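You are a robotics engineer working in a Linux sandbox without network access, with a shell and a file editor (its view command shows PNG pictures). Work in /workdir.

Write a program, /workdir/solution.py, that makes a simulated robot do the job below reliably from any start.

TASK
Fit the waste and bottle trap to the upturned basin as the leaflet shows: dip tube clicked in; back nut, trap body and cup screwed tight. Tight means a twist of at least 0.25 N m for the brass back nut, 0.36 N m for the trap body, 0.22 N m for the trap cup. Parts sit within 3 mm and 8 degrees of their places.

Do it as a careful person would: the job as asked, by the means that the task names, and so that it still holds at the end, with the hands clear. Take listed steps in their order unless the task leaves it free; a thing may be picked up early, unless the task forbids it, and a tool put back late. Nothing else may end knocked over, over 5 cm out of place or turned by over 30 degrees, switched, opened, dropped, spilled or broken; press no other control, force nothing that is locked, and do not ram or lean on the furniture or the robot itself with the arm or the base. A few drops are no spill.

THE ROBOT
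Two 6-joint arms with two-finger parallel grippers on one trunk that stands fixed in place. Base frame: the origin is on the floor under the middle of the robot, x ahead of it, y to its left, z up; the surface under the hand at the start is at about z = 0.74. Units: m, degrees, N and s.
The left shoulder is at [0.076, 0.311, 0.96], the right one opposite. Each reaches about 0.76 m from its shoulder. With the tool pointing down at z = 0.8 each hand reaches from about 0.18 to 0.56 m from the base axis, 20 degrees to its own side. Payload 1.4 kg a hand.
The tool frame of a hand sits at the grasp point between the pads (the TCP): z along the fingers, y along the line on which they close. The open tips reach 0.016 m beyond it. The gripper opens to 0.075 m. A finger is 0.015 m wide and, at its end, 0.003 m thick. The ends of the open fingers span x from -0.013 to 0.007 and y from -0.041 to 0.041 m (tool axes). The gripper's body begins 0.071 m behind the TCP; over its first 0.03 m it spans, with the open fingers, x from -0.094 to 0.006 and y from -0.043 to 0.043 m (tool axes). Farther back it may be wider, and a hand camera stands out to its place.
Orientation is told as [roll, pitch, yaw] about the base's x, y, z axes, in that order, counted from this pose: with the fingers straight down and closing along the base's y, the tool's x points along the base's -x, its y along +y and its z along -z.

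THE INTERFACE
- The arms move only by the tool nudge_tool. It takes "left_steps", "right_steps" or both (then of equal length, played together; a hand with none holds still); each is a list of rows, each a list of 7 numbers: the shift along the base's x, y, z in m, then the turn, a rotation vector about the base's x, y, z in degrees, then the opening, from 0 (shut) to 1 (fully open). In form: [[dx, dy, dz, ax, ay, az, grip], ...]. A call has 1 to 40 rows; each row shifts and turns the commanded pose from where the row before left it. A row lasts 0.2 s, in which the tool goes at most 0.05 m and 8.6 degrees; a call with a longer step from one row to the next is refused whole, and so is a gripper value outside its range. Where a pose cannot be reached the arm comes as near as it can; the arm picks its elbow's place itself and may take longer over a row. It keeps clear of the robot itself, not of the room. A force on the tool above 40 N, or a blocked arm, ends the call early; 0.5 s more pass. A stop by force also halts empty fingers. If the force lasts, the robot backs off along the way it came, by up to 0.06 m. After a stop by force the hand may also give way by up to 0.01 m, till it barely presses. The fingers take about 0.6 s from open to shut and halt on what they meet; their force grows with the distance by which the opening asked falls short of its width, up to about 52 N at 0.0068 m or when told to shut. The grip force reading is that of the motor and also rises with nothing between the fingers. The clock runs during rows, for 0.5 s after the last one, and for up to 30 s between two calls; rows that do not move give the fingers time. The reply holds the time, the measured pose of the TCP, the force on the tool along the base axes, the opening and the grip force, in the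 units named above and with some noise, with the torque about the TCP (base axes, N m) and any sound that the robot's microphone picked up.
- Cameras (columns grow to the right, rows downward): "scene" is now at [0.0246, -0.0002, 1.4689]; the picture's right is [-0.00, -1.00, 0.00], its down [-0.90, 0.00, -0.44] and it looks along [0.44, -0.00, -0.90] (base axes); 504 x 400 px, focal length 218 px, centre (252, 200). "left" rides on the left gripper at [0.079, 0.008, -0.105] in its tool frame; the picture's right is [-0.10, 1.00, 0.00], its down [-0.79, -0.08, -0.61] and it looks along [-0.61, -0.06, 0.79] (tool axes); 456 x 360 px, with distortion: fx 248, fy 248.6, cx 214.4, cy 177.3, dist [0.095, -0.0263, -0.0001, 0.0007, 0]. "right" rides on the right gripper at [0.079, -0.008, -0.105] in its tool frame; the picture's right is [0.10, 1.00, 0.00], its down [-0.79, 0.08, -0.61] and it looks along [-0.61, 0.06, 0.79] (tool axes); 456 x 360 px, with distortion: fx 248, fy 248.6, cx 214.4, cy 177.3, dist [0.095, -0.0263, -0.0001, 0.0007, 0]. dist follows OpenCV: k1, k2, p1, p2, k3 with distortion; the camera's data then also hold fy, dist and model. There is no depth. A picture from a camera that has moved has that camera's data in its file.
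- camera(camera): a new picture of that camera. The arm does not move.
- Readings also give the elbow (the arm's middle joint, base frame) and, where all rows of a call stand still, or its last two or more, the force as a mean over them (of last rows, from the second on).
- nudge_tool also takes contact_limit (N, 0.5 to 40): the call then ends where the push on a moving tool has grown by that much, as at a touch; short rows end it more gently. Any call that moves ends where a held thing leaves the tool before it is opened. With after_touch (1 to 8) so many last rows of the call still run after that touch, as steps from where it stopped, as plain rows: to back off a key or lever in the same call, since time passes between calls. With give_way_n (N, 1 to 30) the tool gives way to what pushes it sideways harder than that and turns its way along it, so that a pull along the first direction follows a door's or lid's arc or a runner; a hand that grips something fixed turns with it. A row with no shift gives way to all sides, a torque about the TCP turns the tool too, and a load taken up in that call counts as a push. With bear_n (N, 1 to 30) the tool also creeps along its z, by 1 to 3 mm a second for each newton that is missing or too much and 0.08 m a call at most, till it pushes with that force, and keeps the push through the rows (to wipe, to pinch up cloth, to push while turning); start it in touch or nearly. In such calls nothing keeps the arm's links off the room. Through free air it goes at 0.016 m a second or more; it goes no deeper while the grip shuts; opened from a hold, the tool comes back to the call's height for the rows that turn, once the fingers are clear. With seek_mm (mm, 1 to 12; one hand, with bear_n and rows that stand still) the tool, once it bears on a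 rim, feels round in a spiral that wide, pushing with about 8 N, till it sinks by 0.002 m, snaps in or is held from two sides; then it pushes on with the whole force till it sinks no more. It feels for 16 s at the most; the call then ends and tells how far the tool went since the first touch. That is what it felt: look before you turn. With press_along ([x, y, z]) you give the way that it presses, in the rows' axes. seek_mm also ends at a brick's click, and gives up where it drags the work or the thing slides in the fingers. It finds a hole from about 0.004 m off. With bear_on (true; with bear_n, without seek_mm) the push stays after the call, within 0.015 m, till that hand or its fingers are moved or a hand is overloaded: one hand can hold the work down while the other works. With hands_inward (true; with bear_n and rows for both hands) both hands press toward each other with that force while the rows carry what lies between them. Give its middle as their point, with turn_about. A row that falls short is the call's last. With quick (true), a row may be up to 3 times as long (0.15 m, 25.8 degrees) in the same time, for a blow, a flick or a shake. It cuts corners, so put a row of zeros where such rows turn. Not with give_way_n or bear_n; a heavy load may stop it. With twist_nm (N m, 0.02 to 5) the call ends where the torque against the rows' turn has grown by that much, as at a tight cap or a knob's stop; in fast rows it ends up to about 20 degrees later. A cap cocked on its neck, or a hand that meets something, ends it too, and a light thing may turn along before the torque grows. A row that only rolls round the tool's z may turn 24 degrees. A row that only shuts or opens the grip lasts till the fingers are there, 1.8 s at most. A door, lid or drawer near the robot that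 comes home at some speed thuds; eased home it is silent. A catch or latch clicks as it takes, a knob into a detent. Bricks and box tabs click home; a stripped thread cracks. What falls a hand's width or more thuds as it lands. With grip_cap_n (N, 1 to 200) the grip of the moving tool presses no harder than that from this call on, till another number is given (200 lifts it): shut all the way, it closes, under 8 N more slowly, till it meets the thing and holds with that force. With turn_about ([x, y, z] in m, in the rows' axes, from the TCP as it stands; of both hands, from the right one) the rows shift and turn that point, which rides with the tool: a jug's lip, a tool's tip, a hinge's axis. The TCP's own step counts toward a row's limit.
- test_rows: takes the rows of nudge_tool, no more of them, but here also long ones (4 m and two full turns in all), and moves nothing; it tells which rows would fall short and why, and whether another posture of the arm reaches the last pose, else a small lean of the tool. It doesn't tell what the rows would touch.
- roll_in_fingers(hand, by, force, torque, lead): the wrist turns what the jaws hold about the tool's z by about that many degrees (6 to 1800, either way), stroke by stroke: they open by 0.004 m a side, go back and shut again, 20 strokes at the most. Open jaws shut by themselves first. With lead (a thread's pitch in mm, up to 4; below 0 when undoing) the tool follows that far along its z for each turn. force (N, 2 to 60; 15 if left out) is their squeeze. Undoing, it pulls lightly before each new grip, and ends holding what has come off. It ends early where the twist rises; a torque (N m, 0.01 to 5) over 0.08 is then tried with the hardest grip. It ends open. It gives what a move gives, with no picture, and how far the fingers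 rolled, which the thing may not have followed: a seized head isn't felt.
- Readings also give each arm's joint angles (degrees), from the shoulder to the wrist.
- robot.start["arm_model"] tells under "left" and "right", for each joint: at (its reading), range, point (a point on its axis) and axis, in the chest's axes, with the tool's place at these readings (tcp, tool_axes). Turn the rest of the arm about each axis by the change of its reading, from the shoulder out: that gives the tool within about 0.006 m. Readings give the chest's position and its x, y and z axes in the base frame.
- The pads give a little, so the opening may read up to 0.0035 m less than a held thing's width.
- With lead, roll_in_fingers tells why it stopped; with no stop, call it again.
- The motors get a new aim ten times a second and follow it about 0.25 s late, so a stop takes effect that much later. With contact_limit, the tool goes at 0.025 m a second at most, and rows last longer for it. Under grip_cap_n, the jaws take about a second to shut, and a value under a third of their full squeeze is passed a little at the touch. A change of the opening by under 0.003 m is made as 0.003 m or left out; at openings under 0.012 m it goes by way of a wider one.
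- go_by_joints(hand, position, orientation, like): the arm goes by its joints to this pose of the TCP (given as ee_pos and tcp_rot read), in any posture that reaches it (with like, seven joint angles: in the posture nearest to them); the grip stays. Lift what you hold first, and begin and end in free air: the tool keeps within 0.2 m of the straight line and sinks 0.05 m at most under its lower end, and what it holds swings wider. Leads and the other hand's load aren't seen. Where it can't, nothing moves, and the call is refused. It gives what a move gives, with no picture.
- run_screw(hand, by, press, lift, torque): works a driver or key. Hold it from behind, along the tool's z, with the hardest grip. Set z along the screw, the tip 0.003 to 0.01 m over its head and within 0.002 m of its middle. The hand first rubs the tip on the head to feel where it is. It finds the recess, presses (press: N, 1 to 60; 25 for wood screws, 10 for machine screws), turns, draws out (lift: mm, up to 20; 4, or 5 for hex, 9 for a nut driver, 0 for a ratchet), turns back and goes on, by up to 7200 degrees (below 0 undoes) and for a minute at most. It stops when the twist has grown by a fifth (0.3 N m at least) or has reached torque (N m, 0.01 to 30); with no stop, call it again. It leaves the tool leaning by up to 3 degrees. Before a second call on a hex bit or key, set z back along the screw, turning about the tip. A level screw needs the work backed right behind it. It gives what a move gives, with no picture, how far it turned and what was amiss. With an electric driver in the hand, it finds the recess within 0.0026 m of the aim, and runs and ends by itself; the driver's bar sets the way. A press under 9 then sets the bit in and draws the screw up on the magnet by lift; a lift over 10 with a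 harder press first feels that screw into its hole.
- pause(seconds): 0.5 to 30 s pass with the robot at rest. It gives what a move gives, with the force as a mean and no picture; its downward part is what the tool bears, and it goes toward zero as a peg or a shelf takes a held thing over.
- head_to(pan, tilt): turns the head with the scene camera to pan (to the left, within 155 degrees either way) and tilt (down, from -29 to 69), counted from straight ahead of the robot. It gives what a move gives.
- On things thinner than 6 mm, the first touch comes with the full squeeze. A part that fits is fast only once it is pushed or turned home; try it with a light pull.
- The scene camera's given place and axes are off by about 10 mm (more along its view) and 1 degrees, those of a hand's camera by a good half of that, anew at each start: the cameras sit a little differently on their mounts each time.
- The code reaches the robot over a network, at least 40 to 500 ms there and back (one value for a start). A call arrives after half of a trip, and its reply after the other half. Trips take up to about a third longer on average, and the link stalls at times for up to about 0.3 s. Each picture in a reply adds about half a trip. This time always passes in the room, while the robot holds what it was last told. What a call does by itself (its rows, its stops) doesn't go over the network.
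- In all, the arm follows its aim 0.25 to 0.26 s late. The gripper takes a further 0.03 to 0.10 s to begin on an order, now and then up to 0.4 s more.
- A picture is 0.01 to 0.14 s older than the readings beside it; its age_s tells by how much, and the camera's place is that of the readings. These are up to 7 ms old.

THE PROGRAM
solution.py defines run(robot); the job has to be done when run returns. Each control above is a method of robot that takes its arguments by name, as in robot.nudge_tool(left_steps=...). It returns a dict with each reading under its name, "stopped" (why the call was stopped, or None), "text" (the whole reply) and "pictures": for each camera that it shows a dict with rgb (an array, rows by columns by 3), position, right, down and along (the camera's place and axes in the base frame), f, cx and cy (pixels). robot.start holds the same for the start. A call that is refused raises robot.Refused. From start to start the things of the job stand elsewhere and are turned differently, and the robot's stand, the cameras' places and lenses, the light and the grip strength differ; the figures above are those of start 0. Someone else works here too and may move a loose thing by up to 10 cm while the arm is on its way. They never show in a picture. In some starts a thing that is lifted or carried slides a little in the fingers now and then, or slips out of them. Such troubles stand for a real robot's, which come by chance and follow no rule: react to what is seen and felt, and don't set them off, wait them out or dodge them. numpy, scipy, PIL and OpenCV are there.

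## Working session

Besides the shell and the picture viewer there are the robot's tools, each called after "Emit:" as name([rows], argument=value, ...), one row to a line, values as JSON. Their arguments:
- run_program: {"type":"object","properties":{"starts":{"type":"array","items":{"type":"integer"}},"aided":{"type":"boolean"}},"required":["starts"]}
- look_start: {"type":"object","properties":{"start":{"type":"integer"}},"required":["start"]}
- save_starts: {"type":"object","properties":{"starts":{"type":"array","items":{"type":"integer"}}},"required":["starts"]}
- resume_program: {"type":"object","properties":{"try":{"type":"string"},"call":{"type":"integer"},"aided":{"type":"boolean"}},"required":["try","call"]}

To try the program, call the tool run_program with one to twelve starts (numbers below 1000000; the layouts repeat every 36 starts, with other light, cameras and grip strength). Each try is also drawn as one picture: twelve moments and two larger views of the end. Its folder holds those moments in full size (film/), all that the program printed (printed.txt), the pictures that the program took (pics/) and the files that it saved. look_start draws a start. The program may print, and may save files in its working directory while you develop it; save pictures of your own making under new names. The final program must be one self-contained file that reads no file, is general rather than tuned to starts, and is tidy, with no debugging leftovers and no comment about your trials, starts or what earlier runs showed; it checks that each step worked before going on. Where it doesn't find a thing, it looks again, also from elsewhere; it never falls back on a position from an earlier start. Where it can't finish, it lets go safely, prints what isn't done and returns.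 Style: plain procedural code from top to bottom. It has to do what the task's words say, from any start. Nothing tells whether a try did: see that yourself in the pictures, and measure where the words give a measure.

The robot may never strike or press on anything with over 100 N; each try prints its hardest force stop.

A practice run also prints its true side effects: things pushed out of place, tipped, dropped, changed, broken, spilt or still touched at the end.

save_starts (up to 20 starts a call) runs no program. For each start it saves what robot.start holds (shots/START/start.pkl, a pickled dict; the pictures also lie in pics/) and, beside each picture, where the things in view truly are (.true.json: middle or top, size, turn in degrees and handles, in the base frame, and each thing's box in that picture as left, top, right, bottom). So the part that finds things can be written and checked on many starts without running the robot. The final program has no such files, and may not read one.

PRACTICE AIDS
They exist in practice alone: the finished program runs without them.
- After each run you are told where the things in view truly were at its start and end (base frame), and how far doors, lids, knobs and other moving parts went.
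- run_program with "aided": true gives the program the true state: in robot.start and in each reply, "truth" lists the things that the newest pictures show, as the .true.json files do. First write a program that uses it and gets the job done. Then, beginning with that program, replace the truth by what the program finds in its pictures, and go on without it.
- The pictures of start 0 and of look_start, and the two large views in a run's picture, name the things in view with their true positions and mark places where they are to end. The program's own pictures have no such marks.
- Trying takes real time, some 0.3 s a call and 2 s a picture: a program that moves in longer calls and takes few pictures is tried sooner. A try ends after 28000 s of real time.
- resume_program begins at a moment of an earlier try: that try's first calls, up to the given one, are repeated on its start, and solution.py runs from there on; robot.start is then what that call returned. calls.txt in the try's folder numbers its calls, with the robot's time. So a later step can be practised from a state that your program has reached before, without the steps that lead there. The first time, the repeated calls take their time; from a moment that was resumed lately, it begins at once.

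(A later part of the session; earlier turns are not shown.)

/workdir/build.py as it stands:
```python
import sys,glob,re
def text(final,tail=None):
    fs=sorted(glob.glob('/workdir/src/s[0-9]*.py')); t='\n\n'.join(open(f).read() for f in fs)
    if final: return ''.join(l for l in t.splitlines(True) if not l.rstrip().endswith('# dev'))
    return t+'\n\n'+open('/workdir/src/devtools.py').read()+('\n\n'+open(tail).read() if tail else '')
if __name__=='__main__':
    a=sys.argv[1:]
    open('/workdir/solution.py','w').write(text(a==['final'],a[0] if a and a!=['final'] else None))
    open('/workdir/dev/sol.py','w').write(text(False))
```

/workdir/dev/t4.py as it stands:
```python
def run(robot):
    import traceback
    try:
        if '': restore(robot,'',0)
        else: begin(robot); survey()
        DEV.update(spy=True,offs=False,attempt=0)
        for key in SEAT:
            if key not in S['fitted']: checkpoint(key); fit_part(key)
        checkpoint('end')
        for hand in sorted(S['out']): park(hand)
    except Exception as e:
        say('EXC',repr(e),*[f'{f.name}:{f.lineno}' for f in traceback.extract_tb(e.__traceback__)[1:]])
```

```bash
cd /workdir && wc -l src/*.py && cat mk.sh lg.sh
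```

```text
    62 src/devtools.py
   293 src/s1_arm.py
   416 src/s2_vision.py
   151 src/s3_room.py
   344 src/s4_find.py
   208 src/s5_grasp.py
   184 src/s6_handle.py
   324 src/s7_fit.py
    79 src/s9_run.py
  2061 total
#!/bin/bash
# mk.sh RUN CALL  -> dev build resuming from that checkpoint ; mk.sh -> from the start
cd /workdir
cat > dev/t4.py <<EOT
def run(robot):
    import traceback
    try:
        if '$1': restore(robot,'$1',${2:-0})
        else: begin(robot); survey()
        DEV.update(spy=${SPY:-True},offs=${OFFS:-False},attempt=${3:-0})
        for key in SEAT:
            if key not in S['fitted']: checkpoint(key); fit_part(key)
        checkpoint('end')
        for hand in sorted(S['out']): park(hand)
    except Exception as e:
        say('EXC',repr(e),*[f'{f.name}:{f.lineno}' for f in traceback.extract_tb(e.__traceback__)[1:]])
EOT
python3 build.py dev/t4.py
#!/bin/bash
# lg.sh [run-prefix] [exclude-regex] [lines] [width]
R=$(ls -d /workdir/runs/${1:-}* | tail -1); grep -Ev "${2:-^zzz}" $R/log.txt | sed 's/| basin \[371. -24.\] -90.0//; s/approached as far as the arm can//; s/the force on the tool changed by as much as was asked.*/touch/; s/np.float64//g' | cut -c1-${4:-150} | head -${3:-50}; tail -1 $R/calls.txt | cut -c1-100; tail -3 $R/printed.txt | cut -c1-200
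```

```bash
cd /workdir && cat src/s1_arm.py src/s9_run.py src/devtools.py
```

```text
"""Fits the waste and the bottle trap to the upturned basin, in the leaflet's order."""
import cv2
import numpy as np
from scipy.optimize import least_squares
from scipy.spatial.transform import Rotation

UP = np.array([0.0, 0.0, 1.0])
TABLE = 0.74
OPEN = 0.075
SIDE = {'left': 1.0, 'right': -1.0}
S = {}  # what is known of the robot and the table


# ---------------------------------------------------------------- geometry

def unit(v):
    return v / np.linalg.norm(v, axis=-1, keepdims=True).clip(1e-12)


def turn(v):
    v = np.asarray(v, float)
    return Rotation.from_rotvec(v.reshape(-1, 3)).as_matrix().reshape(v.shape + (3,))


def turn_of(R):
    return Rotation.from_matrix(R).as_rotvec()


def yawed(degrees):
    a = np.radians(np.asarray(degrees, float))
    c, s, zero = np.cos(a), np.sin(a), np.zeros_like(a)
    return np.stack([c, -s, zero, s, c, zero, zero, zero, zero + 1], -1).reshape(a.shape + (3, 3))


def yaw_of(v):
    return np.degrees(np.arctan2(v[..., 1], v[..., 0]))


def lean_of(v):
    """Degrees between a direction and the vertical."""
    return np.degrees(np.arccos(abs(v[..., 2]).clip(0, 1)))


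def wrap(degrees):
    return (degrees + 180) % 360 - 180


def apply(R, v):
    return (R @ np.asarray(v)[..., None])[..., 0]


def apart(a, b):
    """Distance as seen from above."""
    return np.linalg.norm((a - b)[..., :2], axis=-1)


def at_height(p, z):
    return p * [1, 1, 0] + np.asarray(z)[..., None] * UP


def combine(*values):
    """Every combination of the given values, as one flat array for each."""
    return [grid.ravel() for grid in np.meshgrid(*[np.asarray(v, float) for v in values])]


# ---------------------------------------------------------------- arm model

DOWN_POSE = np.diag([-1.0, 1.0, -1.0])
SHOULDER = {hand: np.array([0.06, 0.3 * side, 0.96]) for hand, side in SIDE.items()}
UPPER, FORE, FORE_BEND, WRIST = 0.264, np.hypot(0.245, 0.06), np.arctan2(0.06, 0.245), 0.074
ROLL_TO_TCP = np.array([0.044, 0.0, 0.1663])
Q_LOW = np.radians([-148, -88, 24, -88, 2, -118])
Q_HIGH = np.radians([173, 118, 175, 88, 178, 118])
# usual size of an arm's errors: joint zeros, tool offset, sag, and the pixels by which glare narrows the waste's bore
ERROR_SCALE = np.r_[np.radians([0.7, 2.5, 2.5, 3, 1.5, 2]), [0.001] * 3, np.radians([1.5, 1, 1]), 0.6]


def tilted(heading, tilt):
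    """Tool axes with the closing line level and the fingers leaning toward the heading."""
    return yawed(heading) @ turn(np.radians(np.asarray(tilt, float))[..., None] * [0, -1, 0]) @ DOWN_POSE


def heading_of(R):
    return wrap(yaw_of(R[..., 1]) - 90)


def bearing(hand, p):
    return yaw_of(p - SHOULDER[hand])


def arm_points(hand, q):
    """Elbow, wrist and the centre of the hand's joints. Joints: swing, shoulder, elbow, pitch, lean, roll."""
    swing, shoulder, elbow, wrist = np.moveaxis(q, -1, 0)[:4]
    fore, pitch = shoulder + elbow - np.pi / 2 - FORE_BEND, shoulder + elbow + wrist - np.pi
    out = 0.02 + np.cumsum([UPPER * np.sin(shoulder), FORE * np.cos(fore), -WRIST * np.sin(pitch)], 0)
    z = np.cumsum([UPPER * np.cos(shoulder), -FORE * np.sin(fore), -WRIST * np.cos(pitch)], 0)
    return SHOULDER[hand] + np.stack([out * np.cos(swing), out * np.sin(swing), z], -1)


def forward(hand, q):
    angles = np.stack([q[..., 0], q[..., 1:4].sum(-1) - np.pi, np.pi / 2 - q[..., 4]], -1)
    R = Rotation.from_euler('ZYX', angles.reshape(-1, 3)).as_matrix().reshape(angles.shape + (3,))
    R = R @ yawed(-np.degrees(q[..., 5])) @ DOWN_POSE
    return arm_points(hand, q)[2] + R @ ROLL_TO_TCP, R


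def inverse(hand, p, R):
    centre = p - R @ ROLL_TO_TCP - SHOULDER[hand]
    swing = yaw_of(centre)
    M = yawed(-swing) @ R @ DOWN_POSE
    pitch = np.arctan2(M[..., 0, 2], M[..., 2, 2])
    pitch = np.where(pitch > 2, pitch - 2 * np.pi, pitch)
    out = np.hypot(centre[..., 0], centre[..., 1]) - 0.02 + WRIST * np.sin(pitch)
    z = centre[..., 2] + WRIST * np.cos(pitch)
    bend = np.arccos(np.clip((out ** 2 + z ** 2 - UPPER ** 2 - FORE ** 2) / (2 * UPPER * FORE), -1, 1))
    shoulder = np.arctan2(out, z) - np.arctan2(FORE * np.sin(bend), UPPER + FORE * np.cos(bend))
    elbow = bend + FORE_BEND
    lean = np.pi / 2 + np.arcsin(np.clip(M[..., 1, 2], -1, 1))
    roll = -np.arctan2(M[..., 1, 0], M[..., 1, 1])
    return np.stack([np.radians(swing), shoulder, elbow, pitch + np.pi - shoulder - elbow, lean, roll], -1)


def margin(q):
    return np.degrees(np.minimum(q - Q_LOW, Q_HIGH - q).min(-1))


def joint_error(q, errors):
    """What the joints truly differ from their readings: zero offsets and sag under the arm's weight."""
    d = np.zeros_like(q) + errors[:6]
    d[..., 1] += errors[9] * np.sin(q[..., 1])
    d[..., 2] += errors[10] * np.sin(q[..., 1] + q[..., 2] - FORE_BEND)
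    d[..., 3] += errors[11] * np.sin(q[..., 1:4].sum(-1)) * np.sin(q[..., 4])
    return d


def true_pose(hand, q, errors=None):
    errors = S['errors'][hand] if errors is None else errors
    p, R = forward(hand, q + joint_error(q, errors))
    return p + R @ errors[6:9], R


def solve(hand, p, R):
    """Joint readings at which the tool truly has this pose."""
    errors = S['errors'][hand]
    q = inverse(hand, p - R @ errors[6:9], R)
    return q - joint_error(q - joint_error(q, errors), errors)


def read_pose(hand):
    R = Rotation.from_euler('xyz', S['reply'][hand + '_tcp_rot'], degrees=True).as_matrix() @ DOWN_POSE
    return np.array(S['reply'][hand + '_ee_pos'], float), R


def joints(hand):
    return inverse(hand, *read_pose(hand))


def pose(hand):
    return true_pose(hand, joints(hand))


def width(hand):
    return S['reply'][hand + '_grip_width']


def twist(hand):
    """Torque that resists a clockwise turn about the vertical through the tool."""
    return S['reply'][hand + '_wrist_torque'][2]


# ---------------------------------------------------------------- moving

SAG = np.radians([0, -0.21, -0.17, 0, 0, 0])
FRICTION = np.radians([0.42, -0.08, 0.99, 0.86, 0.81, 0.69])
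FRICTION_PER_METRE = np.radians([0, 3.66, 0, 0, 0, 0])
STIFFNESS = np.array([80, 80, 80, 10, 10, 10])  # N m per radian
LEAST_MOVE = np.radians([1.0, -1.2, 1.5, -1.5, 1.5, 1.5])


def send(hand, aims, rest=3, **options):
    """Play joint aims as rows of the tool, in whole tenths of a mm. False if the arm was stopped or fell short."""
    rows = []
    for aim in aims:
        (p0, R0), (p, R) = S['sent'][hand], forward(hand, aim)
        shift, rotation = p - p0, np.degrees(turn_of(R @ R0.T))
        n = int(max(np.linalg.norm(shift) / 0.049, np.linalg.norm(rotation) / 8.5)) + 1
        shift, rotation = np.round(shift / n, 4), np.round(rotation / n, 2)
        rows += [[*shift.tolist(), *rotation.tolist(), S['grip'][hand]]] * n
        S['sent'][hand] = p0 + n * shift, turn(np.radians(n * rotation)) @ R0
    rows += [[0, 0, 0, 0, 0, 0, S['grip'][hand]]] * rest
    S['heard'] = ''
    for first in range(0, len(rows), 40):
        reply = S['reply'] = S['robot'].nudge_tool(**{hand + '_steps': rows[first:first + 40]}, **options)
        note(reply)  # dev
        S['heard'] += reply['text']
        if reply['stopped'] or 'as far as the arm can' in reply['text']:
            S['sent'][hand], S['lead'][hand] = read_pose(hand), np.zeros(6)
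            if hand in S['held'] and 'left the tool' in reply['text']:
                check_held(hand)
            return False
    return True


def follow(hand, qs, bias=0.0, **options):
    """Go through joint postures, leading each joint by as much as friction makes it trail."""
    last, lead, aims = joints(hand), S['lead'][hand], []
    for q, extra in zip(qs, bias + 0 * qs):
        step = np.where(abs(q - last) > np.radians(0.04), q - last, 0)
        friction = FRICTION + FRICTION_PER_METRE * apart(arm_points(hand, q)[2], SHOULDER[hand])
        lead = np.where(step != 0, SAG + np.sign(step) * friction, lead)
        last = last + step
        aims.append(q + lead + extra)
    S['lead'][hand] = lead
    return send(hand, aims, **options)


def go(hand, p, R, step=0.01, **options):
    """Go in a straight line."""
    p0, R0 = pose(hand)
    v = turn_of(R @ R0.T)
    n = int(max(np.linalg.norm(p - p0) / step, np.degrees(np.linalg.norm(v)) / 6)) + 1
    u = np.arange(1, n + 1)[:, None] / n
    qs = solve(hand, p0 + u * (p - p0), turn(u * v) @ R0)
    return follow(hand, qs.clip(Q_LOW + 0.03, Q_HIGH - 0.03), **options)


def lift(hand, height):
    p, R = pose(hand)
    return go(hand, p + UP * height, R)


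def helix(p, R, axis, degrees, rises):
    """A pose turned about a vertical axis and raised."""
    Y = yawed(degrees)
    return axis + apply(Y, p - axis) + np.asarray(rises)[..., None] * UP, Y @ R


def stroke(hand, p, R, axis, straight=0.0, bias=0.0):
    """Rise and come down to a pose with a slight turn about a vertical axis, the last stretch straight.

    Every joint then ends a move of its own, so none sticks. Gives by how much the joints missed the pose.
    """
    rises = np.linspace(straight + 0.03, 0, int(straight / 0.005) + 11)
    share = (rises - straight).clip(0) / 0.03
    for twirl in (15, 7, -7, 0):
        qs = solve(hand, *helix(p, R, axis, share * twirl, rises))
        if margin(qs).min() > 2:
            break
    span = qs[0] - solve(hand, p + UP * straight, R)
    way = np.sign(np.where(abs(span) > np.radians(0.3), span, LEAST_MOVE))
    qs += share[:, None] * (way * np.maximum(abs(span), abs(LEAST_MOVE)) - span)
    up = qs[rises > min(pose(hand)[0][2] - p[2] + 0.004, rises[0] - 0.001)][::3][::-1]
    follow(hand, np.vstack([up, qs[:1], qs]).clip(Q_LOW + 0.03, Q_HIGH - 0.03), bias)
    dump('strokes', (hand, qs[-1], qs[-1] - joints(hand), bias + 0 * span, span, straight, twirl, p - pose(hand)[0]))  # dev
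    return qs[-1] - joints(hand)


def come_to(hand, p, R, axis, straight, bias, tolerance):
    """Stroke down to a pose till the hand is there, ready to go on along that axis. bias: how a like stroke missed."""
    needs = [0.6 * bias]
    for tries in range(8):
        bias = np.mean(needs, 0).clip(-0.025, 0.025)
        needs.append(bias + stroke(hand, p, R, axis, straight, bias))
        off = (pose(hand)[0] + pose(hand)[1] @ (R.T @ (axis - p)) - axis) * [1, 1, 0.6]
        say('    off', mm(off)) if np.linalg.norm(off) > tolerance and DEV.get('offs') else None  # dev
        if np.linalg.norm(off) < tolerance + 0.00015 * tries or S['reply']['stopped']:
            break
    say('    OFF', mm(off), np.degrees(bias).round(1)) if np.linalg.norm(off) > tolerance + 0.00015 * tries else None  # dev
    S['line'] = dict(p=p, R=R, axis=axis, bias=np.mean(needs, 0).clip(-0.025, 0.025))


def spiral(hand, degrees, depth, force=0.0, **options):
    """Go on clockwise about the axis and down it, leading the joints for a push straight down."""
    line, n = S['line'], int(max(abs(degrees) / 3.2, abs(depth) / 0.003, force / 3)) + 1
    u = np.arange(1, n + 1) / n
    p, R = helix(line['p'], line['R'], line['axis'], -degrees * u, -depth * u)
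    qs = solve(hand, p, R).clip(Q_LOW + 0.02, Q_HIGH - 0.02)
    rise = (forward(hand, qs[:, None] + 1e-5 * np.eye(6))[0] - forward(hand, qs)[0][:, None])[..., 2] / 1e-5
    push = line.get('force', 0) + u * (force - line.get('force', 0))
    done = follow(hand, qs, line['bias'] - push[:, None] * rise / STIFFNESS, **options)
    line.update(zip('pR', (p[-1], R[-1]) if done else pose(hand)), force=force * done)
    return done


def held_up_by(hand):
    """How far the hand is above where it was told to be."""
    return pose(hand)[0][2] - S['line']['p'][2]


def set_grip(hand, opening, force=200, rows=4):
    S['grip'][hand] = float(np.clip(opening / OPEN, 0, 1))
    send(hand, [], rest=rows, grip_cap_n=force)
    return width(hand)
# ---------------------------------------------------------------- the job

def begin(robot):
    S.clear()
    S.update({'robot': robot, 'reply': robot.start, 'out': set(SIDE), 'sent': {}, 'lead': {}, 'grip': {}, 'mount': {},
              'told mount': {}, 'errors': {hand: 0 * ERROR_SCALE for hand in SIDE}, 'head shift': np.zeros(3),
              'sightings': [], 'visit': 0, 'touched': 0, 'surveyed': False, 'things': {}, 'held': {}, 'fitted': [],
              'foot': None, 'lost at': None, 'board': (UP * 0.5, np.eye(3)),
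              'clutter': [(np.zeros(GRID.shape[:2]), WASTE_TOP)]})
    for hand in SIDE:
        view, (p, R) = make_view(robot.start['pictures'][hand]), read_pose(hand)
        S['sent'][hand], S['lead'][hand], S['grip'][hand] = (p, R), np.zeros(6), 1.0
        S['told mount'][hand] = (view['eye'] - p) @ R, view['axes'] @ R
        S['mount'][hand] = find_mount(hand, [view])


def stand_back(key):
    """Get the hands off the work. A part that is not on its thread stays in the fingers."""
    for hand in sorted(S['out']):
        if hand not in S['held']:
            set_grip(hand, max(0.068, width(hand)))
        elif S['foot']:
            let_go(hand, 0)
        X = in_room(load_points(hand), *pose(hand))
        top = np.where(apart(X, on_axis(0)) < 0.06, TOP[key] + HEIGHT[kind(key)] * (hand not in S['held']), TABLE + 0.03)
        lift(hand, max(0.005, (top + 0.02 - X[:, 2]).max()))


def set_on(hand, key):
    if key in THREAD_START:
        start_thread(hand, key)
    elif key == 'red':
        lay_red(hand)
    elif key == 'tube':
        click_tube(hand)
    elif key == 'blue':
        seat_blue(hand)
    else:
        slide_on(hand, key)


def try_part(key, attempt):
    """One attempt at a part, from wherever the last one left it. True once it is seen in its place."""
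    if attempt:
        stand_back(key)
    for hand in list(S['held']):
        check_held(hand)
        if not sits_firmly(hand) or attempt % 4 == 0:
            set_aside(hand)
    dropped_on = attempt and not S['held'] and key not in S['things'] and apart(S['lost at'], on_axis(0)) < 0.03
    if dropped_on and key not in ('tube', *THREAD_START) and seated(key):
        return True
    if not S['foot']:
        set_on(next(iter(S['held']), None) or take(key), key)
    if key in THREAD_START:
        DEV['screwing'] = True  # dev
        screw(key)
        DEV['screwing'] = False  # dev
    if seated(key):
        return True
    S['things'].pop(key, None)
    S['foot'], S['lost at'] = None, on_axis(SEAT[key])
    return False


def fit_part(key):
    for attempt in range(12):
        attempt += DEV.pop('attempt', 0)  # dev
        try:
            if try_part(key, attempt):
                S['fitted'].append(key)
                S['foot'] = None
                return
        except RuntimeError as trouble:
            say(' TROUBLE', trouble)  # dev
            checkpoint('retry ' + key)  # dev
            if 'was not found' in str(trouble):
                raise
    raise RuntimeError(f'the {key} could not be fitted')
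import pickle,os,time
np.set_printoptions(precision=4,suppress=True,linewidth=170)
DEV=dict(n=0,calls=0,quiet=False,truth=[])
SH={'upturned steel basin':'basin','brass back nut':'nut','grey overflow collar':'collar','trap body':'body','grey dip tube':'tube','trap cup':'cup','white plastic washer':'white','small red washer':'red','blue sealing ring':'blue','thick rubber washer':'rubber','washer board':'board'}
def say(*a):
    if DEV['quiet']=='print': print(*a)
    elif not DEV['quiet']:
        with open('log.txt','a') as f: print(*a,file=f)
def mm(v): return '['+' '.join('%.1f'%x for x in np.ravel(v)*1e3)+']'
STD=('stops so far','t:','left_','right_','chest','head pan','left joints','right joints')
def note(r):
    if DEV.get('dump'):
        with open('replies.pkl','ab') as f: pickle.dump(({h:(S['sent'][h],joints(h),r[h+'_contact_force'],r[h+'_wrist_torque']) for h in SIDE},r['stopped']),f)
    DEV['calls']+=1; x=' | '.join(l for l in r['text'].split('\n') if l and not l.startswith(STD))
    if x not in('','done','ok'): say('   !! c%d'%DEV['calls'],x.replace('; the commanded pose is now the measured one','').replace('the torque grew by the amount asked','twist')[:200])
def keep_picture(view,reply):
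    DEV['n']+=1; DEV['calls']+=1; view['n']=DEV['n']; h=view.get('hand','scene')
    if 'truth' in reply: DEV['truth']=reply['truth']
    pickle.dump(dict(pic=reply['pictures'][h],truth=reply.get('truth'),tag='',hand=h,q=view.get('q'),width=width(h) if h in SIDE else 0,state={k:S.get(k) for k in('mount','errors','things','held','board','axis','fitted')}),open('v%03d.pkl'%DEV['n'],'wb'))
def show_fit(view,name,fit):
    if DEV['quiet']: return
    with open('fits.pkl','ab') as f: pickle.dump((view['n'],name,fit['c'],fit['A'],fit['match'],*fit['dbg']),f)
def tr(name,near=None):
    c=[t for t in DEV['truth'] if SH.get(t['name'])==name]
    if near is not None: c.sort(key=lambda t:np.linalg.norm(np.array(t['centre'])-near))
    return c[0] if c else None
def true_rel(name,z):
    b=tr('basin')
    if b is None: return ''
    t=tr(name,np.r_[b['centre'][:2],z])
    return '' if t is None else '{%s t%d y%d}'%(' '.join('%.0f'%x for x in (np.array(t['centre'])-np.array(b['centre'])*[1,1,0])*1e3),t['tilt'],t['yaw'])
def checkpoint(tag):
    say('== %s call %d t%.0f'%(tag,DEV['calls'],S['reply']['t'])); pickle.dump(({k:v for k,v in S.items() if k!='robot'},dict(DEV)),open('state_%d.pkl'%DEV['calls'],'wb'))
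def restore(robot,run,call):
    import glob
    s,d=pickle.load(open(sorted(glob.glob('/workdir/runs/%s*/state_%d.pkl'%(run,call)))[-1],'rb')); S.update(s,robot=robot); S.setdefault('sent',{h:forward(h,q) for h,q in S.get('aim',{}).items()}); DEV.update(d,n=0)
def load_view(run,n):
    import glob
    d=pickle.load(open(sorted(glob.glob('/workdir/runs/%s*/v%03d.pkl'%(run,n)))[-1],'rb')); S.update({k:v for k,v in d['state'].items() if v is not None}); DEV['truth']=d['truth'] or []
    v=dict(make_view(d['pic']),n=n,rgb=d['pic']['rgb'])
    return v if d['hand']=='scene' else mask_hand(placed(dict(v,hand=d['hand'],q=d['q'])),d['width'])
def true_off(key):
    name=kind(key)
    if key not in S['things']: return ''
    c,A=S['things'][key]; m=middle_of(name,c,A)+A[:,0]*dict(collar=0.0115,body=0.0145).get(name,0); t=tr(name,m)
    return '' if t is None else '{off %s y%d/%d}'%(' '.join('%.0f'%x for x in (m-t['centre'])*1e3),t['yaw'],yaw_of(A[:,2 if is_lying(A) else 0]))
def spy(hand,tag,name=None):
    if not DEV['truth'] or not DEV.get('spy'): return
    look(hand); name=name or kind(S['held'][hand][0]); z=held_pose(hand)[0][2] if hand in S['held'] else 0.87
    say('    spy',DEV['n'],tag,true_rel(name,z),'foot %.1f'%(z*1e3))
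def dump(name,x):
    if not DEV['quiet']:
        with open(name+'.pkl','ab') as f: pickle.dump(x,f)
def undump(run,name):
    import glob
    out=[]
    for fn in sorted(glob.glob('/workdir/runs/%s*/%s.pkl'%(run,name))):
        with open(fn,'rb') as f:
            while True:
                try: out.append(pickle.load(f))
                except EOFError: break
    return out
```

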